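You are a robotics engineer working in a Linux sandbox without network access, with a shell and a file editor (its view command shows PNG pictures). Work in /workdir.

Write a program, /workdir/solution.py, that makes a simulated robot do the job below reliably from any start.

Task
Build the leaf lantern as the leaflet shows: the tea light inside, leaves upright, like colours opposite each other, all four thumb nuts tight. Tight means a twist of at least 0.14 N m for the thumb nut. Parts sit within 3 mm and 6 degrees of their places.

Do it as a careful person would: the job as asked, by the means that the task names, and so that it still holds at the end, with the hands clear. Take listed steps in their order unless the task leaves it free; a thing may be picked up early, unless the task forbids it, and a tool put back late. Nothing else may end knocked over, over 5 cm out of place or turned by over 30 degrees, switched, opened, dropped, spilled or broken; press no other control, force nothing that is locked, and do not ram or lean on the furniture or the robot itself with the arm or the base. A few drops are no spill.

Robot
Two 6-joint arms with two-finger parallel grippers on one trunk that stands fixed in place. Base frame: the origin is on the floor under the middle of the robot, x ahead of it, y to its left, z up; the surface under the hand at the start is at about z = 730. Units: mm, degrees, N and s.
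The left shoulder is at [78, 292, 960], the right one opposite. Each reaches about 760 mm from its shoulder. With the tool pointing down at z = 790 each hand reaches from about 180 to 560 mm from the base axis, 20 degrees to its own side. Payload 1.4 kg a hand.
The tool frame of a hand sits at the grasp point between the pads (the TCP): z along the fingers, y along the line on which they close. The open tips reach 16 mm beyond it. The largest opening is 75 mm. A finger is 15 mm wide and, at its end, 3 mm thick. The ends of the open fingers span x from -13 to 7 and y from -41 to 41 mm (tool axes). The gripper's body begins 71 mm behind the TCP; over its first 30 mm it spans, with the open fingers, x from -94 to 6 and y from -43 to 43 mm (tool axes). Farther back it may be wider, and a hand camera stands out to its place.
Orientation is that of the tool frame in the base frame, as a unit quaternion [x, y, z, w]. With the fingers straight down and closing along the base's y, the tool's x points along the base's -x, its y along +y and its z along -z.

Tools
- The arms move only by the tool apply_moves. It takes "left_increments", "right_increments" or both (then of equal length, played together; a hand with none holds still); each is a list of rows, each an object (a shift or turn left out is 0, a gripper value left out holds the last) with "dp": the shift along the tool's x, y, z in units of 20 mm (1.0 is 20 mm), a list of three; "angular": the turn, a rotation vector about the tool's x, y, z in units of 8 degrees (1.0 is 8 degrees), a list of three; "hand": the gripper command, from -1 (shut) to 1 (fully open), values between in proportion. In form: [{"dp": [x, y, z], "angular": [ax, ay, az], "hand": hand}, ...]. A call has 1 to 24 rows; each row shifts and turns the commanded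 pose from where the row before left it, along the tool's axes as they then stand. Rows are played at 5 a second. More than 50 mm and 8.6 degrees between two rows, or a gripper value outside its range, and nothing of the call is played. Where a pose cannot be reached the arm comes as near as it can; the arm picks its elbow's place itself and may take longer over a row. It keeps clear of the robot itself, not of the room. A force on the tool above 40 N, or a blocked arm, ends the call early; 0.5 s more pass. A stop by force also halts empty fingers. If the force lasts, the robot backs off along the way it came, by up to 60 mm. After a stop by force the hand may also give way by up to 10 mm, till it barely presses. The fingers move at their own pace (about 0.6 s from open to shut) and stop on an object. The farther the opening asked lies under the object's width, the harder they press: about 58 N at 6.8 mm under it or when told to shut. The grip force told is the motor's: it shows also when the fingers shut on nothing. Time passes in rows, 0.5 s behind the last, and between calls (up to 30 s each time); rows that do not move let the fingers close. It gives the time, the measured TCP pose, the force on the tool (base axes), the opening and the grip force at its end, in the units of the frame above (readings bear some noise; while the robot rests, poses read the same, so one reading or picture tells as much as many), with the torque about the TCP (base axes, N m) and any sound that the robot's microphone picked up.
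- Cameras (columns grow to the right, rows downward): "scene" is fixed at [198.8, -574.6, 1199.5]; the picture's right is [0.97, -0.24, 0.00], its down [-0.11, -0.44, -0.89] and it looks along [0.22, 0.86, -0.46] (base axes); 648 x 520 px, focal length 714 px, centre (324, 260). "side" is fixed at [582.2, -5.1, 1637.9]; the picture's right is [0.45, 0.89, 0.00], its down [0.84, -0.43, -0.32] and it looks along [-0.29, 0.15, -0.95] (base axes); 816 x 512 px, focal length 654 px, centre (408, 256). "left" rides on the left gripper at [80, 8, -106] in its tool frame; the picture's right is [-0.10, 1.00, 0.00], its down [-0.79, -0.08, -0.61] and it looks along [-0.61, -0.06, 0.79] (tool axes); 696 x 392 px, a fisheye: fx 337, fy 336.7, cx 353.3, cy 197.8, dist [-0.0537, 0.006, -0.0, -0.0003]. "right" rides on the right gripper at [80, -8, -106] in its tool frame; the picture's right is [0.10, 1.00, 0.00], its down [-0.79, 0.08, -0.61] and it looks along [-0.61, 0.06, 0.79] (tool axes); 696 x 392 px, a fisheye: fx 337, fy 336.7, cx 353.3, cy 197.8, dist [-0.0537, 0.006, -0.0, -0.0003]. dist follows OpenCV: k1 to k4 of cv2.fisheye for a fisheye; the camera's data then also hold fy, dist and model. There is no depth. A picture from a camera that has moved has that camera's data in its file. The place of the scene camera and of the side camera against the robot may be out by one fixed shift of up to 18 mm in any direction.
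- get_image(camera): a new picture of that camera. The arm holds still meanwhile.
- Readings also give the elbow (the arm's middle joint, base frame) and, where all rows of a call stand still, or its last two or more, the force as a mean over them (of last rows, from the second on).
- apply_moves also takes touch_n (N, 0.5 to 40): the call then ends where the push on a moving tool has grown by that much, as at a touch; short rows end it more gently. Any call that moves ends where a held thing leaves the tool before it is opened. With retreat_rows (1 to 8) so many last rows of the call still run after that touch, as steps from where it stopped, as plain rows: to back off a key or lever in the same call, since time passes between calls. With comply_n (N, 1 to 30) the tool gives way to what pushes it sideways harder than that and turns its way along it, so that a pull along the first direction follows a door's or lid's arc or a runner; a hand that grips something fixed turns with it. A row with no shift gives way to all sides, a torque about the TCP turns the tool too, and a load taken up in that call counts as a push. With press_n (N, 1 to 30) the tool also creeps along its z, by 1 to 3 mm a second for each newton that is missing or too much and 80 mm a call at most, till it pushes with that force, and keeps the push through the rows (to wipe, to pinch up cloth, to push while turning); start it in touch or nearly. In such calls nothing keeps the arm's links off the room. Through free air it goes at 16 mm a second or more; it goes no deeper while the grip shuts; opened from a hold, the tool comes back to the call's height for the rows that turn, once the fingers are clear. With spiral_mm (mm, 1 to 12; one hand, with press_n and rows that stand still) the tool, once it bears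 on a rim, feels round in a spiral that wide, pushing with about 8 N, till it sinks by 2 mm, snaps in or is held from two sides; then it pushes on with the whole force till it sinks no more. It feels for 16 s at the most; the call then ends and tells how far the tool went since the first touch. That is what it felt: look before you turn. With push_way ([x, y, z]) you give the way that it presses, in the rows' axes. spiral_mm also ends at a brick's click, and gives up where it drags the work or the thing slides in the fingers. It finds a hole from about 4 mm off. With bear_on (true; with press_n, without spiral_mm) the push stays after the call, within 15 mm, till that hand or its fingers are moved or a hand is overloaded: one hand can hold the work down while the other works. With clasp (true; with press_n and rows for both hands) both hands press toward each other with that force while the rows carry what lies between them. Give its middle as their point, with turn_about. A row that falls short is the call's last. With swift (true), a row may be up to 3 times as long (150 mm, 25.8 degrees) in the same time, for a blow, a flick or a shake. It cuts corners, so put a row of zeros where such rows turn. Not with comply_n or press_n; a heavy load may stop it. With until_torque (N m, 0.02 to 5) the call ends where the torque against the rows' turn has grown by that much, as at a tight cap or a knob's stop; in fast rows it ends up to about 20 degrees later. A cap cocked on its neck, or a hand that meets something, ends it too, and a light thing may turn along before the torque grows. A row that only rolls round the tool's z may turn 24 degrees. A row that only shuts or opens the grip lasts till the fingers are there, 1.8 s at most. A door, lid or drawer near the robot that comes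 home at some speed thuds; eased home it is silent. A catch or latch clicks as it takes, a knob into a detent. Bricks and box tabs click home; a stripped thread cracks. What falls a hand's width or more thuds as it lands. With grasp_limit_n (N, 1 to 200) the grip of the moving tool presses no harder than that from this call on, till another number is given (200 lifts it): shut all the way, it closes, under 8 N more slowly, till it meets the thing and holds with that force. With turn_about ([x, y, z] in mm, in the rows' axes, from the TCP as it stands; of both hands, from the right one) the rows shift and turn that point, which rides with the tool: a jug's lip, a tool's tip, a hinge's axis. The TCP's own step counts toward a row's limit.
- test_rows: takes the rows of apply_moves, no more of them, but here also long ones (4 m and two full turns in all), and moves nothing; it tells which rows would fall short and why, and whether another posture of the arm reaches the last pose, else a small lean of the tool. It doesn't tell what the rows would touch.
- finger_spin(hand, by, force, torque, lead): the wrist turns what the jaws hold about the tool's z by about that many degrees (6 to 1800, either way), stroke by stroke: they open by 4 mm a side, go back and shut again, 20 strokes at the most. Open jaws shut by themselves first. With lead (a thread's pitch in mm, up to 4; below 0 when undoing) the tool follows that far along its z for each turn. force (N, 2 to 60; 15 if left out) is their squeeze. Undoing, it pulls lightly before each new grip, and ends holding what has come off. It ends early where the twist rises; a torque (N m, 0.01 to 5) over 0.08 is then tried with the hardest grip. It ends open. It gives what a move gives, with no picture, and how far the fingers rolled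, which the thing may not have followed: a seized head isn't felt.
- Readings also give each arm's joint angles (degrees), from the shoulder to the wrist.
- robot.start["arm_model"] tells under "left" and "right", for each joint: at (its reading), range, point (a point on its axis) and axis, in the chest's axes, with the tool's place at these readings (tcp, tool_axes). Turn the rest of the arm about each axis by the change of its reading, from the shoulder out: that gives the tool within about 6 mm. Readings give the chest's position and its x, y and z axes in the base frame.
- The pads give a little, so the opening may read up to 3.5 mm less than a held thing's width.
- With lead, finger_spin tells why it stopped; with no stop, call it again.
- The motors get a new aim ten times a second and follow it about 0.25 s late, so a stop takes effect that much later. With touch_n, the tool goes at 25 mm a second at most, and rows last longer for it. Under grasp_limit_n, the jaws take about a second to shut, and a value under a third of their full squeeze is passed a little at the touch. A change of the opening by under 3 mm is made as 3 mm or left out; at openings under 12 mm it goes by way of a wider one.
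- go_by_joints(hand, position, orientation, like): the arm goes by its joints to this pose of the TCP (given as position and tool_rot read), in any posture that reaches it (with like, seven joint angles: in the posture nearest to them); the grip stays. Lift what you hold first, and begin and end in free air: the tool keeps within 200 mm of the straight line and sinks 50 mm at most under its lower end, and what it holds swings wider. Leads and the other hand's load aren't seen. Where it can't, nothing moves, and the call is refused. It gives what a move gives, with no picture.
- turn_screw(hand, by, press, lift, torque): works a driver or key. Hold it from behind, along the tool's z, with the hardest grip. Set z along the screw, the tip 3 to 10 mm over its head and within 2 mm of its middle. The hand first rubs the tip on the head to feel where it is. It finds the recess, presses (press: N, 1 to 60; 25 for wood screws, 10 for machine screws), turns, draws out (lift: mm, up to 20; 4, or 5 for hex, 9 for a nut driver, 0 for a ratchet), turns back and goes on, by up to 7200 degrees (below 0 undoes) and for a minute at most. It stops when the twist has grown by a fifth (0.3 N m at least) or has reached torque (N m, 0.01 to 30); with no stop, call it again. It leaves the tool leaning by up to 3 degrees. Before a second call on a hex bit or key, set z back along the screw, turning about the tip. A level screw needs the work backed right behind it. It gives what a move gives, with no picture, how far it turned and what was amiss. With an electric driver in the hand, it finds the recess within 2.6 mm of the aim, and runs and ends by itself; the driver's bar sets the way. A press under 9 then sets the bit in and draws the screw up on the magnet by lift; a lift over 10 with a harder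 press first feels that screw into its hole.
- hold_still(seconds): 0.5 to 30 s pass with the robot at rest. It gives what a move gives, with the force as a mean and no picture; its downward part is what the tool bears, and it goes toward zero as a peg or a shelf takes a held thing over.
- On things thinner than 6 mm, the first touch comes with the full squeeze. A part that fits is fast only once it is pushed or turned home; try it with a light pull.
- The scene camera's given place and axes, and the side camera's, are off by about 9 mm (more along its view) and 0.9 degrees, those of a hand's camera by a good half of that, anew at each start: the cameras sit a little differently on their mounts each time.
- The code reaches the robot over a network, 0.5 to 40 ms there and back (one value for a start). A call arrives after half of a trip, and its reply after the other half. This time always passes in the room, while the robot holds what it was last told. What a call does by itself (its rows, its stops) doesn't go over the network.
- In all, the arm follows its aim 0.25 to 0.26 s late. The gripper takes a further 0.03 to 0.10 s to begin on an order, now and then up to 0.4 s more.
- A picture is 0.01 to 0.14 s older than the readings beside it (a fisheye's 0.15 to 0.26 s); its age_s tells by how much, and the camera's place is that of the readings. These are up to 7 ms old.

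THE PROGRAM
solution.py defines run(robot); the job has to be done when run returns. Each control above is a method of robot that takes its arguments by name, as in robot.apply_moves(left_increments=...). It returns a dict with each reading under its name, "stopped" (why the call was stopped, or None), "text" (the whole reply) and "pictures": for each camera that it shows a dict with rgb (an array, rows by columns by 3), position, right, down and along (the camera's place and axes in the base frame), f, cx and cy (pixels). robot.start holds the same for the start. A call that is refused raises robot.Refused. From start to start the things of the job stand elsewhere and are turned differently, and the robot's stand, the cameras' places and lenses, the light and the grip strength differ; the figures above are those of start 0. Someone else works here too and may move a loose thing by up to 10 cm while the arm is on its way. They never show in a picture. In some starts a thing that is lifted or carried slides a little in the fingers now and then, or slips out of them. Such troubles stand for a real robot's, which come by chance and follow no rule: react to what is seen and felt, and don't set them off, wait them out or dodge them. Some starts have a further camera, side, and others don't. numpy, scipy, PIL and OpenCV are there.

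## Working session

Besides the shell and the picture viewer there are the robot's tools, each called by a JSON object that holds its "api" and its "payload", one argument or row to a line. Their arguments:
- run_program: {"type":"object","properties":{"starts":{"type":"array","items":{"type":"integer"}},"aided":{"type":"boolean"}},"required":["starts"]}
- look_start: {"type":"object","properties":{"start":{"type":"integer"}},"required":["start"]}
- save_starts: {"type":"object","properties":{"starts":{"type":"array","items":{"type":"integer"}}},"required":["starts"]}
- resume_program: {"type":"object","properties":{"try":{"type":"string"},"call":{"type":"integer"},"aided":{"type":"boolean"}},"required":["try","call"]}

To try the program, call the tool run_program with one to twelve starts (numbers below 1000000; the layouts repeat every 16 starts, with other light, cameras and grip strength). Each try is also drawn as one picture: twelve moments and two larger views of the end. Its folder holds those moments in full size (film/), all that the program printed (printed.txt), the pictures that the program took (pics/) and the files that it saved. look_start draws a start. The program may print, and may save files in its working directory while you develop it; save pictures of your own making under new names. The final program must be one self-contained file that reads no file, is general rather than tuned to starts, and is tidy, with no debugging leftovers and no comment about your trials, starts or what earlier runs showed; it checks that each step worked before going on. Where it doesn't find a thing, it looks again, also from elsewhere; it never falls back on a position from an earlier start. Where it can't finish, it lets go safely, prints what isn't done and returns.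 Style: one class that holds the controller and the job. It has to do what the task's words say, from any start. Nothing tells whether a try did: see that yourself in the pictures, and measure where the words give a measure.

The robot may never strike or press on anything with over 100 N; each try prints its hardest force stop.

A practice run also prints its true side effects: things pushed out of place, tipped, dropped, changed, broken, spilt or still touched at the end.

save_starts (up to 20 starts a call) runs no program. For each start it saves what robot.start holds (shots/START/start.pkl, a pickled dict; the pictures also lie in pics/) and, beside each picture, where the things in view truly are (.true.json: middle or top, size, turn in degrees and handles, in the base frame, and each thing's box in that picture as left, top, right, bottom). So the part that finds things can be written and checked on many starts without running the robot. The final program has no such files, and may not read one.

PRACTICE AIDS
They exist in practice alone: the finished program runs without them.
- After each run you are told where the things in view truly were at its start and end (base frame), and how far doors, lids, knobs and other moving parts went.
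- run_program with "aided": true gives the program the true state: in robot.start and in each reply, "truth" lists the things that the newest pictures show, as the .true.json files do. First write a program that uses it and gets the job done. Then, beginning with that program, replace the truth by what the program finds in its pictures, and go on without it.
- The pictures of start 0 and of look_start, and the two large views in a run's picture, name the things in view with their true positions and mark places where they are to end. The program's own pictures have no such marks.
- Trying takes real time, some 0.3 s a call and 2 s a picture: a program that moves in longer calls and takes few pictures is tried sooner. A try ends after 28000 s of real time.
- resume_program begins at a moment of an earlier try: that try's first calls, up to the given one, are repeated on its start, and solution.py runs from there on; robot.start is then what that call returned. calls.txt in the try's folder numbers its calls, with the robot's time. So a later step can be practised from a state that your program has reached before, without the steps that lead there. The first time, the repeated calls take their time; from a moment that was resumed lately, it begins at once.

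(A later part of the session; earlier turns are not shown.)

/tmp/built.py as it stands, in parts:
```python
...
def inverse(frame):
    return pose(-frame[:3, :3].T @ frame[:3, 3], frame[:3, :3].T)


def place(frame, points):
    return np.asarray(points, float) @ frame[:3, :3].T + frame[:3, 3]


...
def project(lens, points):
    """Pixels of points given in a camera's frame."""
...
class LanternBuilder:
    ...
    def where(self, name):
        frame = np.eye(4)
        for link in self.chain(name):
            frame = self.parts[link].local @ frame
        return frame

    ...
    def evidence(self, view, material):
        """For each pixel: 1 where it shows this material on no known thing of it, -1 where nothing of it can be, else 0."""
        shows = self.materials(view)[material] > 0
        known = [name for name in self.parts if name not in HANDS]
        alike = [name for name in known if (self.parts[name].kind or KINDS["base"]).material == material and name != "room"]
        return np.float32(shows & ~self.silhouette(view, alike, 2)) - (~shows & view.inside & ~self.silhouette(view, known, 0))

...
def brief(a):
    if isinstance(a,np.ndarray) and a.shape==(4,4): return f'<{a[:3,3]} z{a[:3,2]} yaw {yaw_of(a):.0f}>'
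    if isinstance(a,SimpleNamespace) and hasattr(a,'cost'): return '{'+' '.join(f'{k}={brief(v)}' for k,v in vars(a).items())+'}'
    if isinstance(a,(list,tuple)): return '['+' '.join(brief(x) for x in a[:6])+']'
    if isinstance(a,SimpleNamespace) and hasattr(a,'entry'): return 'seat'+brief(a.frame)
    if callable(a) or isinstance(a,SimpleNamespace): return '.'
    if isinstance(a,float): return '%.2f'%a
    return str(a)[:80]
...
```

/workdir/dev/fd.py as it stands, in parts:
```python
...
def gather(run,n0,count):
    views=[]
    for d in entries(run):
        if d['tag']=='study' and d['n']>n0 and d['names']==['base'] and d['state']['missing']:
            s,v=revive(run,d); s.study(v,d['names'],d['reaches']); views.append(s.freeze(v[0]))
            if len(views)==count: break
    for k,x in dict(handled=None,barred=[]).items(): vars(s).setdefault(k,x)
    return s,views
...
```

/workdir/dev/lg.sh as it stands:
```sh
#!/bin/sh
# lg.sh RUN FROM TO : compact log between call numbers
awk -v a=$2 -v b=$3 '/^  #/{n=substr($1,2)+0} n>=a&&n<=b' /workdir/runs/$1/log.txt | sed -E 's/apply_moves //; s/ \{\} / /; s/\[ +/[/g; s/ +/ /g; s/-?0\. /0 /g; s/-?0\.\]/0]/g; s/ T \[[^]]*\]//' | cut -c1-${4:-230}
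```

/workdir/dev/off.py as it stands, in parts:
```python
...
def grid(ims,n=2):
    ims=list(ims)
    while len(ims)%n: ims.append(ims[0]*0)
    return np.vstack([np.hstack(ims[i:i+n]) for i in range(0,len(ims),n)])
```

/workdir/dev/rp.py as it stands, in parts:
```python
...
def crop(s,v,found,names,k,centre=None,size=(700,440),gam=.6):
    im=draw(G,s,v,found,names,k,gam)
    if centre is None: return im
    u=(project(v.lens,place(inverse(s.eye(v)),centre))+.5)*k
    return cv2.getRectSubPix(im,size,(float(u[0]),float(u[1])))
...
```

{"api": "run_program", "payload": {
  "starts": [400,401,403,404,405,406,408,409,410,411,412,414]
}}

```text
start 400: the program ran to its end; ended at 1910 s after 1548 calls; force stops 0; side effects: none; picture: runs/038_start400/film.png
truly, at the start (base frame, mm): battery tea light middle [293.0, -74.0, 755.0], turned 100.0 degrees; grooved post middle [300.0, 437.0, 789.0], turned -90.0 degrees; lantern pane middle [343.0, -113.0, 788.0], turned -90.0 degrees; grooved post middle [300.0, 382.0, 789.0], turned -90.0 degrees; lantern pane middle [433.0, -113.0, 788.0], turned -90.0 degrees; grooved post middle [300.0, 327.0, 789.0], turned -90.0 degrees; lantern pane middle [478.0, -113.0, 788.0], turned -90.0 degrees; grooved post middle [300.0, 272.0, 789.0], turned -90.0 degrees; lantern pane middle [388.0, -113.0, 788.0], turned -90.0 degrees; lantern roof middle [422.0, 301.0, 750.0], turned 138.0 degrees; lantern dome middle [190.0, 109.0, 757.0], turned 77.0 degrees; thumb nut middle [251.0, 66.0, 746.0], turned -65.0 degrees; thumb nut middle [290.0, 24.0, 746.0], turned 5.0 degrees; thumb nut middle [288.0, 148.0, 746.0], turned 158.0 degrees; thumb nut middle [293.0, 106.0, 746.0], turned -101.0 degrees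; lantern work board middle [350.0, 122.0, 745.0], turned -90.0 degrees
truly, at the end (base frame, mm): battery tea light middle [405.0, 123.0, 768.0], turned -69.0 degrees; grooved post middle [455.0, 72.0, 801.0], turned 0.0 degrees; grooved post middle [356.0, 172.0, 801.0], turned -91.0 degrees; lantern pane middle [406.0, 72.0, 800.0], turned 180.0 degrees; grooved post middle [356.0, 72.0, 801.0], turned -178.0 degrees; lantern pane middle [355.0, 122.0, 800.0], turned -90.0 degrees; grooved post middle [456.0, 172.0, 801.0], turned -90.0 degrees; lantern pane middle [406.0, 172.0, 800.0], turned 180.0 degrees; lantern roof middle [406.0, 122.0, 862.0], turned 90.0 degrees; lantern dome middle [406.0, 122.0, 882.0], turned 0.0 degrees; thumb nut middle [355.0, 172.0, 863.0], turned -62.0 degrees; thumb nut middle [456.0, 72.0, 863.0], turned 90.0 degrees; thumb nut middle [455.0, 172.0, 863.0], turned 174.0 degrees; thumb nut middle [356.0, 72.0, 863.0], turned 83.0 degrees; leaf pane middle [346.0, 608.0, 739.0], turned 0.0 degrees; leaf pane middle [452.0, 596.0, 739.0], turned 144.0 degrees
survey 32; light 32; clear 56; bring 84; light 139; *drop [!154 the post slipped out of the fingers] @post3 86,266,15 L85 post3 244; post0 284; post1 326; post2 374; pane0 414; pane1 455; pane2 503; pane3 546; roof 576; nut0 613; nut2 639; nut3 665; nut1 701; faste 779; faste 863; faste 956; faste 1067; faste 1167; faste 1226; faste 1319; faste 1401; faste 1422; faste 1442; faste 1461; faste 1483; bring 1512; crown 1546; The lantern is built.
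stand 1548; 4514 s real, 189 cpu

start 401: the program ran to its end; ended at 1515 s after 600 calls; force stops 0; side effects: none; picture: runs/038_start401/film.png
truly, at the start (base frame, mm): battery tea light middle [380.0, -340.0, 755.0], turned -19.0 degrees; grooved post middle [400.0, 287.0, 789.0], turned -90.0 degrees; lantern pane middle [443.0, -263.0, 788.0], turned -90.0 degrees; grooved post middle [400.0, 232.0, 789.0], turned -90.0 degrees; lantern pane middle [533.0, -263.0, 788.0], turned -90.0 degrees; grooved post middle [400.0, 177.0, 789.0], turned -90.0 degrees; lantern pane middle [578.0, -263.0, 788.0], turned -90.0 degrees; grooved post middle [400.0, 122.0, 789.0], turned -90.0 degrees; lantern pane middle [488.0, -263.0, 788.0], turned -90.0 degrees; lantern roof middle [512.0, 176.0, 749.0], turned -14.0 degrees; lantern dome middle [302.0, -321.0, 757.0], turned 83.0 degrees; thumb nut middle [341.0, 77.0, 746.0], turned -170.0 degrees; thumb nut middle [342.0, -53.0, 746.0], turned -168.0 degrees; thumb nut middle [403.0, 2.0, 746.0], turned -112.0 degrees; thumb nut middle [393.0, -56.0, 746.0], turned 22.0 degrees; lantern work board middle [450.0, -28.0, 745.0], turned -90.0 degrees
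truly, at the end (base frame, mm): battery tea light middle [382.0, -36.0, 767.0], turned 14.0 degrees; grooved post middle [530.0, 126.0, 754.0], turned 113.0 degrees; lantern pane middle [443.0, -263.0, 788.0], turned -90.0 degrees; grooved post middle [400.0, 232.0, 789.0], turned -90.0 degrees; lantern pane middle [533.0, -263.0, 788.0], turned -90.0 degrees; grooved post middle [400.0, 177.0, 789.0], turned -90.0 degrees; lantern pane middle [578.0, -263.0, 788.0], turned -90.0 degrees; grooved post middle [400.0, 122.0, 789.0], turned -90.0 degrees; lantern pane middle [488.0, -263.0, 788.0], turned -90.0 degrees; lantern roof middle [512.0, 176.0, 749.0], turned -14.0 degrees; lantern dome middle [302.0, -321.0, 757.0], turned 83.0 degrees; thumb nut middle [341.0, 77.0, 746.0], turned -170.0 degrees; thumb nut middle [313.0, -142.0, 746.0], turned -167.0 degrees; thumb nut middle [457.0, 83.0, 746.0], turned -52.0 degrees; thumb nut middle [297.0, 100.0, 746.0], turned 53.0 degrees; leaf pane middle [446.0, 458.0, 739.0], turned 0.0 degrees
survey 32; light 66; clear 128; bring 157; light 157; *drop [!170 the post slipped out of the fingers] [!232 the post is nowhere to be seen] [!293 the post is nowhere to be seen] [!354 the post is nowhere to be seen] [!415 the post is nowhere to be seen] [!476 the post is nowhere to be seen] [!537 the post is nowhere to be seen] [!598 the post is nowhere to be seen] The lantern is not finished: the posts and all after that are not done, because the post is nowhere to be seen.
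stand 600; 2098 s real, 715 cpu

start 403: the program ran to its end; ended at 1905 s after 1542 calls; force stops 0; side effects: none; picture: runs/038_start403/film.png
truly, at the start (base frame, mm): battery tea light middle [228.0, -44.0, 755.0], turned 154.0 degrees; grooved post middle [350.0, 337.0, 789.0], turned -90.0 degrees; lantern pane middle [393.0, -213.0, 788.0], turned -90.0 degrees; grooved post middle [350.0, 282.0, 789.0], turned -90.0 degrees; lantern pane middle [483.0, -213.0, 788.0], turned -90.0 degrees; grooved post middle [350.0, 227.0, 789.0], turned -90.0 degrees; lantern pane middle [528.0, -213.0, 788.0], turned -90.0 degrees; grooved post middle [350.0, 172.0, 789.0], turned -90.0 degrees; lantern pane middle [438.0, -213.0, 788.0], turned -90.0 degrees; lantern roof middle [534.0, 322.0, 749.0], turned -94.0 degrees; lantern dome middle [332.0, -302.0, 757.0], turned 10.0 degrees; thumb nut middle [329.0, 131.0, 746.0], turned 95.0 degrees; thumb nut middle [347.0, -85.0, 746.0], turned -145.0 degrees; thumb nut middle [295.0, -8.0, 746.0], turned -90.0 degrees; thumb nut middle [295.0, -63.0, 746.0], turned -90.0 degrees; lantern work board middle [400.0, 22.0, 745.0], turned -90.0 degrees
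truly, at the end (base frame, mm): battery tea light middle [455.0, 21.0, 768.0], turned 97.0 degrees; grooved post middle [505.0, -28.0, 801.0], turned -90.0 degrees; lantern pane middle [504.0, 21.0, 800.0], turned -90.0 degrees; grooved post middle [505.0, 72.0, 801.0], turned -91.0 degrees; lantern pane middle [454.0, -28.0, 800.0], turned 180.0 degrees; grooved post middle [405.0, -28.0, 801.0], turned -179.0 degrees; lantern pane middle [404.0, 22.0, 800.0], turned -90.0 degrees; grooved post middle [405.0, 71.0, 801.0], turned 180.0 degrees; lantern pane middle [455.0, 72.0, 800.0], turned 180.0 degrees; lantern roof middle [455.0, 21.0, 862.0], turned 180.0 degrees; lantern dome middle [455.0, 22.0, 882.0], turned -49.0 degrees; thumb nut middle [405.0, 72.0, 863.0], turned 73.0 degrees; thumb nut middle [504.0, -28.0, 863.0], turned 56.0 degrees; thumb nut middle [404.0, -28.0, 863.0], turned -88.0 degrees; thumb nut middle [505.0, 72.0, 863.0], turned -75.0 degrees; leaf pane middle [396.0, 508.0, 739.0], turned 0.0 degrees
survey 32; light 71; clear 92; bring 115; light 115; post3 166; post2 209; post1 263; *drop [!278 the post slipped out of the fingers] @post0 -33,70,51 L0 post0 335; pane0 381; pane1 424; pane2 463; pane3 507; roof 543; nut2 581; nut1 618; nut3 676; nut0 716; faste 801; faste 883; faste 978; faste 1059; faste 1140; faste 1192; faste 1309; faste 1385; faste 1403; faste 1423; faste 1441; faste 1461; bring 1487; *drop [!1499 the dome slipped out of the fingers] @dome 81,-231,26 L45 bring 1509; crown 1539; The lantern is built.
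stand 1542; 4215 s real, 204 cpu

start 404: the program ran to its end; ended at 1969 s after 1661 calls; force stops 0; side effects: none; picture: runs/038_start404/film.png
truly, at the start (base frame, mm): battery tea light middle [410.0, -379.0, 755.0], turned -89.0 degrees; grooved post middle [350.0, 287.0, 789.0], turned -90.0 degrees; lantern pane middle [393.0, -263.0, 788.0], turned -90.0 degrees; grooved post middle [350.0, 232.0, 789.0], turned -90.0 degrees; lantern pane middle [483.0, -263.0, 788.0], turned -90.0 degrees; grooved post middle [350.0, 177.0, 789.0], turned -90.0 degrees; lantern pane middle [528.0, -263.0, 788.0], turned -90.0 degrees; grooved post middle [350.0, 122.0, 789.0], turned -90.0 degrees; lantern pane middle [438.0, -263.0, 788.0], turned -90.0 degrees; lantern roof middle [498.0, 178.0, 749.0], turned -53.0 degrees; lantern dome middle [479.0, -161.0, 757.0], turned 86.0 degrees; thumb nut middle [358.0, -102.0, 747.0], turned -28.0 degrees; thumb nut middle [353.0, 43.0, 747.0], turned -167.0 degrees; thumb nut middle [336.0, -7.0, 746.0], turned 51.0 degrees; thumb nut middle [295.0, -113.0, 746.0], turned -90.0 degrees; lantern work board middle [400.0, -28.0, 745.0], turned -90.0 degrees
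truly, at the end (base frame, mm): battery tea light middle [457.0, -28.0, 768.0], turned -53.0 degrees; grooved post middle [506.0, 21.0, 801.0], turned -91.0 degrees; lantern pane middle [406.0, -29.0, 800.0], turned -91.0 degrees; grooved post middle [406.0, -78.0, 801.0], turned 180.0 degrees; lantern pane middle [457.0, 21.0, 800.0], turned 180.0 degrees; grooved post middle [406.0, 21.0, 801.0], turned 90.0 degrees; lantern pane middle [506.0, -29.0, 800.0], turned -90.0 degrees; grooved post middle [506.0, -78.0, 801.0], turned 180.0 degrees; lantern pane middle [456.0, -79.0, 800.0], turned -180.0 degrees; lantern roof middle [456.0, -29.0, 862.0], turned -90.0 degrees; lantern dome middle [457.0, -29.0, 882.0], turned 103.0 degrees; thumb nut middle [405.0, -78.0, 863.0], turned 52.0 degrees; thumb nut middle [506.0, 21.0, 863.0], turned -92.0 degrees; thumb nut middle [406.0, 22.0, 863.0], turned 39.0 degrees; thumb nut middle [505.0, -79.0, 863.0], turned 80.0 degrees; leaf pane middle [396.0, 458.0, 739.0], turned 0.0 degrees
survey 32; light 63; clear 63; bring 63; light 63; post0 118; post3 173; post2 215; *drop [!228 the post slipped out of the fingers] @post1 33,114,11 L91 post1 298; pane3 349; pane2 391; pane1 438; pane0 483; roof 523; nut3 554; nut0 587; nut2 648; nut1 683; faste 786; faste 877; faste 1031; faste 1115; faste 1205; faste 1263; faste 1419; faste 1493; faste 1517; faste 1536; faste 1556; faste 1579; bring 1603; [!1613 the dome slipped out of the fingers] @dome 79,-132,18 L0 bring 1623; crown 1658; The lantern is built.
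stand 1661; 4620 s real, 177 cpu

start 405: the program ran to its end; ended at 518 s after 387 calls; force stops 0; side effects: none; picture: runs/038_start405/film.png
truly, at the start (base frame, mm): battery tea light middle [331.0, -211.0, 755.0], turned -70.0 degrees; grooved post middle [450.0, 337.0, 789.0], turned -90.0 degrees; lantern pane middle [493.0, -213.0, 788.0], turned -90.0 degrees; grooved post middle [450.0, 282.0, 789.0], turned -90.0 degrees; lantern pane middle [583.0, -213.0, 788.0], turned -90.0 degrees; grooved post middle [450.0, 227.0, 789.0], turned -90.0 degrees; lantern pane middle [628.0, -213.0, 788.0], turned -90.0 degrees; grooved post middle [450.0, 172.0, 789.0], turned -90.0 degrees; lantern pane middle [538.0, -213.0, 788.0], turned -90.0 degrees; lantern roof middle [607.0, 341.0, 749.0], turned 135.0 degrees; lantern dome middle [332.0, -73.0, 757.0], turned 172.0 degrees; thumb nut middle [469.0, 130.0, 746.0], turned -121.0 degrees; thumb nut middle [470.0, -74.0, 747.0], turned -29.0 degrees; thumb nut middle [396.0, 47.0, 746.0], turned 113.0 degrees; thumb nut middle [441.0, 76.0, 746.0], turned -83.0 degrees; lantern work board middle [500.0, 22.0, 745.0], turned -90.0 degrees
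truly, at the end (base frame, mm): battery tea light middle [411.0, -37.0, 767.0], turned -65.0 degrees; grooved post middle [450.0, 337.0, 789.0], turned -90.0 degrees; lantern pane middle [493.0, -213.0, 788.0], turned -90.0 degrees; grooved post middle [543.0, 170.0, 749.0], turned 4.0 degrees; lantern pane middle [583.0, -213.0, 788.0], turned -90.0 degrees; grooved post middle [450.0, 227.0, 789.0], turned -90.0 degrees; lantern pane middle [628.0, -213.0, 788.0], turned -90.0 degrees; grooved post middle [450.0, 172.0, 789.0], turned -90.0 degrees; lantern pane middle [538.0, -213.0, 788.0], turned -90.0 degrees; lantern roof middle [607.0, 341.0, 749.0], turned 135.0 degrees; lantern dome middle [397.0, -169.0, 757.0], turned 141.0 degrees; thumb nut middle [474.0, 124.0, 746.0], turned -125.0 degrees; thumb nut middle [521.0, -123.0, 746.0], turned -128.0 degrees; thumb nut middle [346.0, 136.0, 746.0], turned 114.0 degrees; thumb nut middle [395.0, 117.0, 746.0], turned -23.0 degrees; leaf pane middle [496.0, 508.0, 739.0], turned 0.0 degrees
survey 32; light 32; clear 112; bring 146; light 183; *drop [!198 the post slipped out of the fingers] @post2 42,125,11 L91 [!226 the post has not stayed as it was put] @post2 27,115,11 L91 [!254 the post has not stayed as it was put] @post2 27,115,11 L91 [!279 the post has not stayed as it was put] @post2 27,114,11 L91 [!308 the post has not stayed as it was put] @post2 27,115,11 L91 [!334 the post has not stayed as it was put] @post2 26,116,11 L91 [!358 the post has not stayed as it was put] @post2 28,114,11 L91 [!385 the post has not stayed as it was put] The lantern is not finished: the posts and all after that are not done, because the post has not stayed as it was put.
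stand 387; 946 s real, 146 cpu

start 406: the program ran to its end; ended at 1924 s after 1491 calls; force stops 0; side effects: none; picture: runs/038_start406/film.png
truly, at the start (base frame, mm): battery tea light middle [191.0, 38.0, 755.0], turned -123.0 degrees; grooved post middle [300.0, 287.0, 789.0], turned -90.0 degrees; lantern pane middle [343.0, -263.0, 788.0], turned -90.0 degrees; grooved post middle [300.0, 232.0, 789.0], turned -90.0 degrees; lantern pane middle [433.0, -263.0, 788.0], turned -90.0 degrees; grooved post middle [300.0, 177.0, 789.0], turned -90.0 degrees; lantern pane middle [478.0, -263.0, 788.0], turned -90.0 degrees; grooved post middle [300.0, 122.0, 789.0], turned -90.0 degrees; lantern pane middle [388.0, -263.0, 788.0], turned -90.0 degrees; lantern roof middle [417.0, 218.0, 749.0], turned 92.0 degrees; lantern dome middle [249.0, -386.0, 757.0], turned -15.0 degrees; thumb nut middle [299.0, 58.0, 746.0], turned -121.0 degrees; thumb nut middle [284.0, -33.0, 746.0], turned 175.0 degrees; thumb nut middle [302.0, -87.0, 746.0], turned 162.0 degrees; thumb nut middle [245.0, -35.0, 746.0], turned -118.0 degrees; lantern work board middle [350.0, -28.0, 745.0], turned -90.0 degrees
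truly, at the end (base frame, mm): battery tea light middle [406.0, -29.0, 768.0], turned 168.0 degrees; grooved post middle [357.0, 22.0, 801.0], turned -92.0 degrees; lantern pane middle [455.0, -29.0, 800.0], turned -90.0 degrees; grooved post middle [356.0, -78.0, 801.0], turned 180.0 degrees; lantern pane middle [405.0, -79.0, 800.0], turned 179.0 degrees; grooved post middle [456.0, 21.0, 801.0], turned -91.0 degrees; lantern pane middle [356.0, -29.0, 800.0], turned -90.0 degrees; grooved post middle [455.0, -79.0, 801.0], turned 180.0 degrees; lantern pane middle [406.0, 22.0, 800.0], turned 180.0 degrees; lantern roof middle [407.0, -29.0, 862.0], turned 90.0 degrees; lantern dome middle [407.0, -28.0, 882.0], turned 90.0 degrees; thumb nut middle [356.0, -78.0, 863.0], turned -72.0 degrees; thumb nut middle [356.0, 22.0, 863.0], turned 92.0 degrees; thumb nut middle [456.0, 21.0, 863.0], turned -105.0 degrees; thumb nut middle [456.0, -79.0, 863.0], turned 12.0 degrees; leaf pane middle [346.0, 458.0, 739.0], turned 0.0 degrees
survey 32; light 32; clear 51; bring 51; light 85; post0 131; *drop [!145 the post slipped out of the fingers] @post1 23,176,15 L86 post1 222; *drop [!236 the post slipped out of the fingers] @post2 53,112,11 L91 post2 309; post3 361; pane0 400; pane1 439; pane2 491; pane3 541; roof 575; nut0 603; nut3 633; [!636 the thumb nut is not where it was] @nut1 -143,109,7 L0 nut2 695; [!710 the left hand did not get there: out of reach] nut1 747; faste 819; faste 892; faste 970; faste 1047; faste 1131; faste 1183; faste 1281; faste 1355; faste 1374; faste 1392; faste 1409; faste 1432; bring 1457; crown 1489; The lantern is built.
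stand 1491; 4195 s real, 216 cpu

start 408: the program ran to its end; ended at 1788 s after 1480 calls; force stops 0; side effects: none; picture: runs/038_start408/film.png
truly, at the start (base frame, mm): battery tea light middle [438.0, -95.0, 755.0], turned -173.0 degrees; grooved post middle [400.0, 337.0, 789.0], turned -90.0 degrees; lantern pane middle [444.0, -213.0, 788.0], turned -90.0 degrees; grooved post middle [400.0, 282.0, 789.0], turned -90.0 degrees; lantern pane middle [534.0, -213.0, 788.0], turned -90.0 degrees; grooved post middle [400.0, 227.0, 789.0], turned -90.0 degrees; lantern pane middle [579.0, -213.0, 788.0], turned -90.0 degrees; grooved post middle [400.0, 172.0, 789.0], turned -90.0 degrees; lantern pane middle [489.0, -213.0, 788.0], turned -90.0 degrees; lantern roof middle [555.0, 251.0, 749.0], turned -112.0 degrees; lantern dome middle [399.0, -246.0, 757.0], turned 93.0 degrees; thumb nut middle [411.0, 33.0, 747.0], turned 124.0 degrees; thumb nut middle [388.0, 115.0, 746.0], turned 154.0 degrees; thumb nut middle [375.0, -39.0, 746.0], turned 6.0 degrees; thumb nut middle [345.0, 111.0, 746.0], turned -52.0 degrees; lantern work board middle [450.0, 22.0, 745.0], turned -90.0 degrees
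truly, at the end (base frame, mm): battery tea light middle [505.0, 22.0, 768.0], turned -145.0 degrees; grooved post middle [555.0, 71.0, 801.0], turned -92.0 degrees; lantern pane middle [555.0, 21.0, 800.0], turned -90.0 degrees; grooved post middle [555.0, -29.0, 801.0], turned 180.0 degrees; lantern pane middle [505.0, -29.0, 800.0], turned 180.0 degrees; grooved post middle [455.0, -28.0, 801.0], turned -179.0 degrees; lantern pane middle [455.0, 22.0, 800.0], turned -90.0 degrees; grooved post middle [455.0, 71.0, 801.0], turned 180.0 degrees; lantern pane middle [505.0, 72.0, 800.0], turned 180.0 degrees; lantern roof middle [506.0, 21.0, 862.0], turned 180.0 degrees; lantern dome middle [506.0, 21.0, 882.0], turned 123.0 degrees; thumb nut middle [455.0, -28.0, 863.0], turned -12.0 degrees; thumb nut middle [455.0, 72.0, 863.0], turned 82.0 degrees; thumb nut middle [555.0, -29.0, 863.0], turned 161.0 degrees; thumb nut middle [555.0, 71.0, 863.0], turned 21.0 degrees; leaf pane middle [446.0, 508.0, 739.0], turned 0.0 degrees
survey 32; light 62; clear 103; bring 134; light 134; post2 179; post3 231; post1 281; post0 320; pane0 373; pane1 415; pane2 455; pane3 504; roof 534; nut0 567; nut1 602; nut2 633; nut3 664; faste 740; faste 820; faste 900; faste 981; faste 1068; faste 1128; faste 1241; faste 1322; faste 1344; faste 1363; faste 1384; faste 1406; bring 1439; crown 1477; The lantern is built.
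stand 1480; 4327 s real, 180 cpu

start 409: the program ran to its end; ended at 2085 s after 1668 calls; force stops 0; side effects: none; picture: runs/038_start409/film.png
truly, at the start (base frame, mm): battery tea light middle [456.0, -70.0, 755.0], turned 115.0 degrees; grooved post middle [350.0, 387.0, 789.0], turned -90.0 degrees; lantern pane middle [393.0, -163.0, 788.0], turned -90.0 degrees; grooved post middle [350.0, 332.0, 789.0], turned -90.0 degrees; lantern pane middle [483.0, -163.0, 788.0], turned -90.0 degrees; grooved post middle [350.0, 277.0, 789.0], turned -90.0 degrees; lantern pane middle [528.0, -163.0, 788.0], turned -90.0 degrees; grooved post middle [350.0, 222.0, 789.0], turned -90.0 degrees; lantern pane middle [438.0, -163.0, 788.0], turned -90.0 degrees; lantern roof middle [498.0, 319.0, 749.0], turned 77.0 degrees; lantern dome middle [293.0, -167.0, 757.0], turned -25.0 degrees; thumb nut middle [324.0, 186.0, 746.0], turned -169.0 degrees; thumb nut middle [336.0, -13.0, 746.0], turned 148.0 degrees; thumb nut middle [374.0, 178.0, 746.0], turned 153.0 degrees; thumb nut middle [343.0, 76.0, 746.0], turned 82.0 degrees; lantern base middle [455.0, 72.0, 803.0], turned -90.0 degrees
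truly, at the end (base frame, mm): battery tea light middle [455.0, 72.0, 768.0], turned 175.0 degrees; grooved post middle [406.0, 122.0, 801.0], turned -91.0 degrees; lantern pane middle [505.0, 71.0, 800.0], turned -90.0 degrees; grooved post middle [406.0, 22.0, 801.0], turned -180.0 degrees; lantern pane middle [456.0, 21.0, 800.0], turned 180.0 degrees; grooved post middle [506.0, 122.0, 801.0], turned -180.0 degrees; lantern pane middle [405.0, 71.0, 800.0], turned -90.0 degrees; grooved post middle [505.0, 22.0, 801.0], turned 180.0 degrees; lantern pane middle [455.0, 122.0, 800.0], turned 180.0 degrees; lantern roof middle [457.0, 71.0, 862.0], turned 0.0 degrees; lantern dome middle [456.0, 72.0, 882.0], turned -63.0 degrees; thumb nut middle [406.0, 22.0, 863.0], turned -76.0 degrees; thumb nut middle [506.0, 22.0, 863.0], turned -126.0 degrees; thumb nut middle [406.0, 122.0, 863.0], turned 83.0 degrees; thumb nut middle [506.0, 122.0, 863.0], turned 127.0 degrees; leaf pane middle [396.0, 558.0, 739.0], turned 0.0 degrees
survey 32; light 62; clear 83; bring 110; light 110; *drop [!123 the post slipped out of the fingers] @post0 -49,149,50 L0 post0 191; *drop [!205 the post slipped out of the fingers] @post1 120,72,12 L90 post1 282; post2 324; *drop [!340 the post slipped out of the fingers] @post3 94,103,11 L91 post3 414; pane0 461; pane1 503; pane2 554; pane3 604; roof 633; nut2 665; nut0 696; nut1 723; nut3 764; faste 843; faste 923; faste 1038; faste 1117; faste 1200; faste 1263; faste 1422; faste 1499; faste 1517; faste 1542; faste 1566; faste 1578; bring 1606; *drop [!1621 the dome slipped out of the fingers] @dome 17,-119,18 L0 bring 1632; crown 1666; The lantern is built.
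stand 1668; 4673 s real, 215 cpu

start 410: the program ran to its end; ended at 2006 s after 1656 calls; force stops 0; side effects: none; picture: runs/038_start410/film.png
truly, at the start (base frame, mm): battery tea light middle [263.0, 159.0, 752.0], turned 131.0 degrees; grooved post middle [400.0, 437.0, 789.0], turned -90.0 degrees; lantern pane middle [443.0, -113.0, 788.0], turned -90.0 degrees; grooved post middle [400.0, 382.0, 789.0], turned -90.0 degrees; lantern pane middle [533.0, -113.0, 788.0], turned -90.0 degrees; grooved post middle [400.0, 327.0, 789.0], turned -90.0 degrees; lantern pane middle [578.0, -113.0, 788.0], turned -90.0 degrees; grooved post middle [400.0, 272.0, 789.0], turned -90.0 degrees; lantern pane middle [488.0, -113.0, 788.0], turned -90.0 degrees; lantern roof middle [553.0, 369.0, 749.0], turned -105.0 degrees; lantern dome middle [530.0, -219.0, 757.0], turned -69.0 degrees; thumb nut middle [411.0, 109.0, 747.0], turned -42.0 degrees; thumb nut middle [361.0, 175.0, 746.0], turned -80.0 degrees; thumb nut middle [345.0, 92.0, 746.0], turned -90.0 degrees; thumb nut middle [406.0, 38.0, 747.0], turned -46.0 degrees; leaf pane middle [446.0, 608.0, 739.0], turned 0.0 degrees
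truly, at the end (base frame, mm): battery tea light middle [505.0, 122.0, 768.0], turned -177.0 degrees; grooved post middle [455.0, 172.0, 801.0], turned -89.0 degrees; lantern pane middle [554.0, 121.0, 800.0], turned -90.0 degrees; grooved post middle [454.0, 72.0, 801.0], turned -89.0 degrees; lantern pane middle [504.0, 72.0, 800.0], turned 180.0 degrees; grooved post middle [555.0, 172.0, 801.0], turned -90.0 degrees; lantern pane middle [454.0, 122.0, 800.0], turned -91.0 degrees; grooved post middle [555.0, 72.0, 801.0], turned -89.0 degrees; lantern pane middle [505.0, 171.0, 800.0], turned 180.0 degrees; lantern roof middle [506.0, 121.0, 862.0], turned 180.0 degrees; lantern dome middle [506.0, 122.0, 882.0], turned -23.0 degrees; thumb nut middle [555.0, 172.0, 863.0], turned -26.0 degrees; thumb nut middle [455.0, 72.0, 863.0], turned 78.0 degrees; thumb nut middle [455.0, 172.0, 863.0], turned 112.0 degrees; thumb nut middle [555.0, 72.0, 863.0], turned -138.0 degrees; leaf pane middle [446.0, 608.0, 739.0], turned 0.0 degrees
survey 32; light 68; [!73 the thumb nut is not where it was] @nut0 -48,-152,7 L0 clear 149; bring 182; light 182; post0 236; post1 285; *drop [!298 the post slipped out of the fingers] @post2 27,249,16 L98 post2 370; post3 415; pane0 469; pane1 518; pane2 560; pane3 604; roof 640; nut0 677; *drop [!690 the thumb nut slipped out of the fingers] @nut2 -97,-21,7 L0 [!753 the thumb nut has not stayed on its rod] @nut2 -104,-54,129 L1 nut2 764; nut3 801; nut1 837; faste 910; faste 990; faste 1072; faste 1152; faste 1223; faste 1285; faste 1388; faste 1509; faste 1529; faste 1547; faste 1566; faste 1585; bring 1613; crown 1653; The lantern is built.
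stand 1656; 4493 s real, 215 cpu

start 411: the program ran to its end; ended at 1932 s after 1619 calls; force stops 0; side effects: none; picture: runs/038_start411/film.png
truly, at the start (base frame, mm): battery tea light middle [338.0, -103.0, 755.0], turned -75.0 degrees; grooved post middle [450.0, 237.0, 789.0], turned -90.0 degrees; lantern pane middle [493.0, -313.0, 788.0], turned -90.0 degrees; grooved post middle [450.0, 182.0, 789.0], turned -90.0 degrees; lantern pane middle [583.0, -313.0, 788.0], turned -90.0 degrees; grooved post middle [450.0, 127.0, 789.0], turned -90.0 degrees; lantern pane middle [628.0, -313.0, 788.0], turned -90.0 degrees; grooved post middle [450.0, 72.0, 789.0], turned -90.0 degrees; lantern pane middle [538.0, -313.0, 788.0], turned -90.0 degrees; lantern roof middle [589.0, 133.0, 749.0], turned 79.0 degrees; lantern dome middle [368.0, -420.0, 757.0], turned 42.0 degrees; thumb nut middle [535.0, 22.0, 747.0], turned 38.0 degrees; thumb nut middle [446.0, -28.0, 746.0], turned 57.0 degrees; thumb nut middle [491.0, -189.0, 746.0], turned 121.0 degrees; thumb nut middle [437.0, -128.0, 746.0], turned -28.0 degrees; leaf pane middle [496.0, 408.0, 739.0], turned 0.0 degrees
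truly, at the end (base frame, mm): battery tea light middle [555.0, -78.0, 768.0], turned -76.0 degrees; grooved post middle [604.0, -28.0, 801.0], turned -91.0 degrees; lantern pane middle [554.0, -28.0, 800.0], turned -180.0 degrees; grooved post middle [504.0, -128.0, 801.0], turned 91.0 degrees; lantern pane middle [504.0, -79.0, 800.0], turned 90.0 degrees; grooved post middle [504.0, -29.0, 801.0], turned -91.0 degrees; lantern pane middle [555.0, -128.0, 800.0], turned 0.0 degrees; grooved post middle [604.0, -128.0, 801.0], turned -90.0 degrees; lantern pane middle [604.0, -78.0, 800.0], turned -90.0 degrees; lantern roof middle [555.0, -79.0, 862.0], turned 90.0 degrees; lantern dome middle [555.0, -78.0, 882.0], turned 87.0 degrees; thumb nut middle [504.0, -28.0, 863.0], turned -25.0 degrees; thumb nut middle [504.0, -128.0, 863.0], turned -111.0 degrees; thumb nut middle [604.0, -128.0, 863.0], turned -31.0 degrees; thumb nut middle [604.0, -28.0, 863.0], turned 48.0 degrees; leaf pane middle [496.0, 408.0, 739.0], turned 0.0 degrees
survey 32; light 70; clear 132; bring 177; light 177; post0 221; post3 264; *drop [!278 the post slipped out of the fingers] @post2 28,316,10 L90 post2 363; post1 409; pane1 462; pane0 504; pane3 549; pane2 603; roof 646; nut2 681; nut1 714; nut3 748; nut0 782; faste 860; faste 935; faste 1037; faste 1117; faste 1203; faste 1266; faste 1383; faste 1469; faste 1489; faste 1510; faste 1532; faste 1554; bring 1589; crown 1617; The lantern is built.
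stand 1619; 4537 s real, 185 cpu

start 412: the program ran to its end; ended at 2047 s after 1344 calls; force stops 0; side effects: lantern nut2 on the floor; picture: runs/038_start412/film.png
truly, at the start (base frame, mm): battery tea light middle [315.0, -1.0, 752.0], turned -65.0 degrees; grooved post middle [450.0, 287.0, 789.0], turned -90.0 degrees; lantern pane middle [494.0, -263.0, 788.0], turned -90.0 degrees; grooved post middle [450.0, 232.0, 789.0], turned -90.0 degrees; lantern pane middle [584.0, -263.0, 788.0], turned -90.0 degrees; grooved post middle [450.0, 177.0, 789.0], turned -90.0 degrees; lantern pane middle [629.0, -263.0, 788.0], turned -90.0 degrees; grooved post middle [450.0, 122.0, 789.0], turned -90.0 degrees; lantern pane middle [539.0, -263.0, 788.0], turned -90.0 degrees; lantern roof middle [633.0, 274.0, 749.0], turned 92.0 degrees; lantern dome middle [370.0, -250.0, 757.0], turned 64.0 degrees; thumb nut middle [397.0, -30.0, 746.0], turned -91.0 degrees; thumb nut middle [437.0, 9.0, 746.0], turned -136.0 degrees; thumb nut middle [455.0, 52.0, 747.0], turned -15.0 degrees; thumb nut middle [470.0, -133.0, 746.0], turned 7.0 degrees; lantern work board middle [500.0, -28.0, 745.0], turned -90.0 degrees
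truly, at the end (base frame, mm): battery tea light middle [403.0, -43.0, 767.0], turned -73.0 degrees; grooved post middle [456.0, -89.0, 801.0], turned -176.0 degrees; lantern pane middle [453.0, -40.0, 800.0], turned -86.0 degrees; grooved post middle [449.0, 10.0, 801.0], turned 94.0 degrees; lantern pane middle [407.0, -93.0, 800.0], turned -176.0 degrees; grooved post middle [356.0, -97.0, 800.0], turned -175.0 degrees; lantern pane middle [352.0, -47.0, 799.0], turned -86.0 degrees; grooved post middle [349.0, 3.0, 800.0], turned 95.0 degrees; lantern pane middle [399.0, 7.0, 800.0], turned -176.0 degrees; lantern roof middle [402.0, -44.0, 861.0], turned 5.0 degrees; lantern dome middle [370.0, -250.0, 757.0], turned 64.0 degrees; thumb nut middle [348.0, -157.0, 746.0], turned -84.0 degrees; thumb nut middle [362.0, 102.0, 746.0], turned -137.0 degrees; thumb nut middle [-229.0, 582.0, 7.0], turned -93.0 degrees; thumb nut middle [456.0, -89.0, 869.0], turned 29.0 degrees; leaf pane middle [496.0, 458.0, 739.0], turned 0.0 degrees
survey 32; light 60; clear 145; bring 191; light 191; *drop [!206 the post slipped out of the fingers] @post3 79,211,10 L90 [!235 the post has not stayed as it was put] @post3 10,114,10 L90 [!263 the post has not stayed as it was put] @post3 11,148,10 L90 post3 346; *drop [!359 the post slipped out of the fingers] @post2 0,13,11 L90 post2 448; post1 508; *drop [!520 the post slipped out of the fingers] @post0 -78,192,22 L102 post0 606; pane0 660; pane1 703; pane2 765; pane3 820; roof 864; nut0 893; *drop [!907 the thumb nut slipped out of the fingers] [!970 the thumb nut is nowhere to be seen] [!1032 the thumb nut is nowhere to be seen] [!1094 the thumb nut is nowhere to be seen] [!1156 the thumb nut is nowhere to be seen] [!1218 the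 thumb nut is nowhere to be seen] [!1280 the thumb nut is nowhere to be seen] [!1342 the thumb nut is nowhere to be seen] The lantern is not finished: the thumb nuts and all after that are not done, because the thumb nut is nowhere to be seen.
stand 1344; 2818 s real, 626 cpu

start 414: the program ran to its end; ended at 1833 s after 1433 calls; force stops 0; side effects: none; picture: runs/038_start414/film.png
truly, at the start (base frame, mm): battery tea light middle [232.0, 106.0, 755.0], turned 138.0 degrees; grooved post middle [300.0, 337.0, 789.0], turned -90.0 degrees; lantern pane middle [344.0, -213.0, 788.0], turned -90.0 degrees; grooved post middle [300.0, 282.0, 789.0], turned -90.0 degrees; lantern pane middle [434.0, -213.0, 788.0], turned -90.0 degrees; grooved post middle [300.0, 227.0, 789.0], turned -90.0 degrees; lantern pane middle [479.0, -213.0, 788.0], turned -90.0 degrees; grooved post middle [300.0, 172.0, 789.0], turned -90.0 degrees; lantern pane middle [389.0, -213.0, 788.0], turned -90.0 degrees; lantern roof middle [422.0, 292.0, 749.0], turned -51.0 degrees; lantern dome middle [222.0, -264.0, 757.0], turned -161.0 degrees; thumb nut middle [298.0, 113.0, 746.0], turned -153.0 degrees; thumb nut middle [301.0, 30.0, 746.0], turned 122.0 degrees; thumb nut middle [245.0, -8.0, 746.0], turned -90.0 degrees; thumb nut middle [295.0, -86.0, 746.0], turned -167.0 degrees; lantern work board middle [350.0, 22.0, 745.0], turned -90.0 degrees
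truly, at the end (base frame, mm): battery tea light middle [404.0, 22.0, 768.0], turned -165.0 degrees; grooved post middle [355.0, -29.0, 801.0], turned -179.0 degrees; grooved post middle [454.0, 72.0, 801.0], turned -89.0 degrees; lantern pane middle [405.0, -28.0, 800.0], turned -180.0 degrees; grooved post middle [354.0, 71.0, 801.0], turned -91.0 degrees; lantern pane middle [354.0, 21.0, 800.0], turned -90.0 degrees; grooved post middle [454.0, -28.0, 801.0], turned 180.0 degrees; lantern pane middle [404.0, 71.0, 800.0], turned -180.0 degrees; lantern roof middle [405.0, 21.0, 862.0], turned -90.0 degrees; lantern dome middle [405.0, 21.0, 882.0], turned 155.0 degrees; thumb nut middle [354.0, 71.0, 863.0], turned 149.0 degrees; thumb nut middle [355.0, -29.0, 863.0], turned -40.0 degrees; thumb nut middle [454.0, 72.0, 863.0], turned -20.0 degrees; thumb nut middle [455.0, -28.0, 863.0], turned 58.0 degrees; leaf pane middle [346.0, 508.0, 739.0], turned 0.0 degrees; leaf pane middle [451.0, 497.0, 739.0], turned 144.0 degrees
survey 32; light 74; clear 95; bring 132; light 132; post0 173; post2 226; post3 265; *drop [!278 the post slipped out of the fingers] @post1 -50,204,50 L0 post1 328; pane0 373; pane1 413; pane2 452; pane3 495; [!496 the left hand did not get there: out of reach] [!497 the left hand did not get there: out of reach] [!501 the roof is not where it was] @roof 78,197,11 L0 roof 542; nut3 569; nut2 597; nut0 638; nut1 669; faste 739; faste 822; faste 905; faste 978; faste 1064; faste 1119; faste 1220; faste 1292; faste 1314; faste 1336; faste 1355; faste 1373; bring 1399; crown 1431; The lantern is built.
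stand 1433; 4103 s real, 188 cpu
```

```bash
cd /workdir; sh dev/lg.sh 038_start401 165 235 150 | head -60; ls runs/038_start401/pics | wc -l; cat dev/fd.py | head -30
```

```text
 #165 left 1 {'grasp_limit_n': 200} t 220.9 w 19.2 F [0.1, 0.5, 1.7] 
 look [('left', 166)] board 0.97 left [-0.01 0.06 -0.24 -0.01 0.01 -0.01] | post3 0.74/49 [0.17 0.21 0 -0.16 0.02 0.12] | base 0.93/90 [0.08 0.09 -0.0
 #167 left 5 t 222.5 w 19.2 F [-1.3, -0.1, 0.9] 
 look [('left', 168)] board 0.98 left [0.12 0.01 -0.11 0.03 0.02 0.01] | post3 0.92/61 [1.44 -0.32 -0.09 -0.3 -0.85 0.05] | base 0.83/92 [-0.17 -0.35 
>> insert left post3 seat<[50 -50 11.] z[0 0 1.] yaw 0>
>> travel left <[-23.59 -57.15 212.29] z[-0.05 -0.63 -0.78] yaw 84>
** DROP post3
 #169 left 10 t 226.0 w 25.2 F [-2.1, 0.6, -0.5] {'heard': 'thud'}
 #170 left 1 t 226.9 w 0.0 F [-0.9, 0.6, 0.2] 
>> lose post3 slipped out of the fingers
!! TROUBLE 170 the post slipped out of the fingers
>> recover
 #171 left 1 t 227.9 w 29.9 F [0.2, 0.2, 0.3] 
>> back_off left
>> back_off right
>> install [post0 post1 post2 post3] seat<[50 -50 11.] z[0 0 1.] yaw 0>
>> search post3
>> travel left <[-40.6 80.51 165. ] z[0 0 -1.] yaw 180> 75
 #172 left 13 t 231.2 w 74.6 F [-2.2, 1.5, -0.9] 
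 look [('left', 173)] board 1.00 left [-1.19 0.61 0.5 -0.01 -0.11 -0.15] | base 0.97/268 [-1.19 0.02 0.1 0.09 -0.07 0.29]
>> travel left <[17.24 149.45 165. ] z[0 0 -1.] yaw 100> 75
 #174 left 15 t 234.9 w 74.6 F [1.7, -0.8, 0.8] 
 look [('left', 175)] board 0.99 left [-1.69 -0.81 0.07 -0.03 0.01 0.2 ] | base 0.93/231 [-0.44 -0.6 0.18 0.01 0.05 -0.01]
>> travel right <[8.56 -37.66 165. ] z[0.04 0.2 -0.98] yaw -100> 75
>> travel left <[-159.8 446.66 231.53] z[-0.01 0.01 -1. ] yaw 178> clearance=-inf
 #176 left 17 t 240.3 w 74.6 F [1.7, 0.1, 1.2] 
 #177 right 13 t 243.5 w 74.9 F [4.4, 1.3, 0.6] 
 look [('right', 178)] board 1.00 right [0.47 -0.4 -0.4 0.08 0.08 0.03] | base 0.96/362 [0.39 0.43 0.23 0.15 -0.01 0.08]
>> travel left <[-24.23 125.51 165. ] z[0 0 -1.] yaw 140> 75
>> travel right <[-161.04 -391.94 231.84] z[-0.01 -0.01 -1. ] yaw -179> clearance=-inf
 #179 right 19 t 249.3 w 74.9 F [1.3, -0.3, 0.3] 
 #180 left 17 t 253.2 w 74.6 F [0.6, -0.5, 0.2] 
 look [('left', 181)] board 1.00 left [-0.34 -0.08 0.2 0.01 -0.04 -0.08] | base 0.96/247 [-0.1 -0.1 0.09 -0.01 -0.02 -0.16]
<< locate post3 False 3.6s
>> travel right <[-116.15 -41.62 165. ] z[0.36 0.3 -0.88] yaw -140> 75
 #182 right 17 t 260.6 w 74.9 F [0.1, 0.1, 1.2] 
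 look [('right', 183)] board 1.00 right [-0.16 0.26 -0.43 -0.08 0 -0.02] | base 0.96/340 [0.83 0.74 -0.32 -0.13 0.08 0.04]
>> travel left <[-50.19 308.74 202.18] z[0.08 0.02 -1. ] yaw 178> 75
 #184 left 8 t 262.9 w 74.6 F [0.6, 0.2, -0.3] 
 look [('left', 185)] board 0.95 left [0.16 -0.47 0.11 -0.03 0.05 0.13] | base 0.92/247 [-0.4 -0.79 -0.03 0.15 -0.09 0.01]
>> travel left <[-29.33 130.05 201.45] z[0.18 0.03 -0.98] yaw 178> 75
 #186 left 8 t 265.2 w 74.6 F [-3.3, 2.4, -1.5] 
 look [('left', 187)] board 1.00 left [0.48 -0.7 -0.3 0.03 0.02 0.09] | base 0.94/233 [0.17 0.04 -0.1 0.01 0.12 0.03]
>> travel left <[-98.62 60.72 200.4 ] z[0.15 0.04 -0.99] yaw -177> 75
>> travel right <[-160.74 -391.57 231.97] z[-0.01 -0.01 -1. ] yaw -179> clearance=-inf
 #188 right 17 t 270.7 w 74.9 F [-0.3, 0.2, -0.6] 
 #189 left 5 t 272.3 w 74.6 F [2.3, -1.5, 0.2] 
 look [('left', 190)] board 0.99 left [-0.1 0.05 -0.09 -0.01 -0.02 0.09] | base 0.94/336 [-0.3 0.31 -0.02 -0.11 -0.06 -0.11]
<< locate post3 False 7.0s
>> travel left <[-138.78 180.18 210.53] z[0.21 -0.01 -0.98] yaw 168> 75
 #191 left 6 t 280.2 w 74.6 F [1.1, 0.0, -0.1] 
 look [('left', 192)] board 1.00 left [-0.46 -0.3 -0.42 0.05 -0.13 0.07] | base 0.90/259 [0.35 -0.47 0.01 0.01 0.04 0.01]
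>> travel left <[-186.69 177.67 211.54] z[0.01 0.2 -0.98] yaw 88> 75
 #193 left 15 t 283.9 w 74.6 F [1.2, -2.0, -0.2] 
 look [('left', 194)] board 1.00 left [-0.3 1.81 0.15 -0.24 -0.27 -0.4 ] | base 0.96/93 [-0.58 0.23 -0.01 -0.04 0.01 -0.23]
>> travel left <[-8.78 207.52 202.17] z[0.05 -0.15 -0.99] yaw 103> 75
 #195 left 8 t 286.2 w 74.6 F [-0.6, 1.0, -0.7] 
 look [('left', 196)] board 0.99 left [0.78 -0.84 0.21 0.19 0.21 -0.03] | base 0.95/182 [0.2 -0.56 0.13 0.07 -0.01 0.3 ]
>> travel left <[-29.46 385.83 212.87] z[-0.01 0.01 -1. ] yaw 98> 75
 #197 left 8 t 288.5 w 74.6 F [1.9, 0.3, 0.5] 
566
"""finder offline: fd.py RUN FROM count [out]"""
from rp import *
def gather(run,n0,count):
    views=[]
    for d in entries(run):
        if d['tag']=='study' and d['n']>n0 and d['names']==['base'] and d['state']['missing']:
            s,v=revive(run,d); s.study(v,d['names'],d['reaches']); views.append(s.freeze(v[0]))
            if len(views)==count: break
    for k,x in dict(handled=None,barred=[]).items(): vars(s).setdefault(k,x)
    return s,views
if __name__=='__main__':
    s,views=gather(sys.argv[1],int(sys.argv[2]),int(sys.argv[3])); name=list(s.missing)[0]; kind=s.missing[name].kind
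    f0=s.fit
    def fit(views,priors,names,reaches):
        p=s.parts[name]; a=p.local; r=f0(views,priors,names,reaches); out.append((p.support,p.marks,place(a,kind.middle),lean_of(a),place(s.where(name),kind.middle),lean_of(s.where(name)))); return r
    out=[]; s.fit=fit; t=time.time(); ok=s.locate(name,views); print(name,ok,'%.1fs'%(time.time()-t),len(out),ok and (brief(s.where(name)),s.parts[name].slack))
    for k,o in sorted(enumerate(out),key=lambda e:-e[1][0])[:6]: print(k,'%.2f/%d'%o[:2],o[2].round(),'%.0f'%o[3],o[4].round(1),'%.0f'%o[5])
    s.fit=f0
    if len(sys.argv)>4:
        c=place(s.where(name),kind.middle) if ok else s.missing[name].lost_at
        cv2.imwrite(sys.argv[4],grid([crop(s,v,None,[name] if ok else [],5 if kind.small else 2,c,(500,340)) for v in views[:6]],3 if len(views)>4 else 2))
    if ok and lean_of(s.where(name))>30:
        t=time.time()
        try: p=s.plan_righting(name); print(brief(p),'tilt %.0f'%np.degrees(np.arctan2(-p.grip[2,0],-p.grip[2,2])),'%.1fs'%(time.time()-t))
        except s.Trouble as e: print(e)
```

```bash
cd /workdir/dev; python - <<'EOF'
from fd import *
s,views=gather('038_start401',171,8)
c=place(s.where('platform'),[530,126,754])
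print(c, brief(s.where('roof')))
ims=[crop(s,v,None,[],2,c,(500,340)) for v in views[:8]]
ev=[]
for v in views[:4]:
    e=s.evidence(v,'black'); u=project(v.lens,place(inverse(v.eye),c))
    im=cv2.getRectSubPix(cv2.resize(np.uint8(127+120*e),None,fx=2,fy=2),(500,340),(float(2*u[0]),float(2*u[1]))); ev.append(cv2.cvtColor(im,cv2.COLOR_GRAY2BGR))
cv2.imwrite('/workdir/v/a.png',grid(ims[:4]+ev+ims[4:],4))
EOF
python fd.py 038_start401 171 4;  python fd.py 038_start401 171 12
```

```text
[ 85.48 157.87  18.66] <[ 61.86 204.    -0.17] z[0. 0. 1.] yaw 76>
post3 False 3.6s 32 False
20 0.52/147 [202. 106.  68.] 129 [203.3 107.4  68.4] 130
11 0.45/98 [197. 115.  86.] 27 [197.  114.7  87. ] 27
12 0.44/113 [188. 108.  78.] 42 [188.3 110.3  78.3] 42
21 0.43/94 [186.  99.  69.] 127 [187.4 100.4  68.2] 128
10 0.43/122 [191. 129.  74.] 53 [190.1 129.4  76. ] 52
8 0.43/179 [194.  76.  67.] 67 [193.7  76.3  66.9] 70
post3 False 8.9s 32 False
7 0.51/195 [ 136. -221.   50.] 0 [ 134.6 -220.1   49. ] 6
20 0.40/341 [181. 107.  78.] 33 [179.9 107.5  78.7] 35
8 0.38/377 [190. 110.  65.] 21 [191.4 110.   65.8] 22
23 0.37/355 [172. 102.  66.] 62 [174.1 103.   65.5] 62
16 0.36/212 [183. 114.  76.] 119 [183.5 114.1  75.4] 119
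26 0.36/324 [180. 110.  74.] 36 [182.2 110.4  73.6] 36
```

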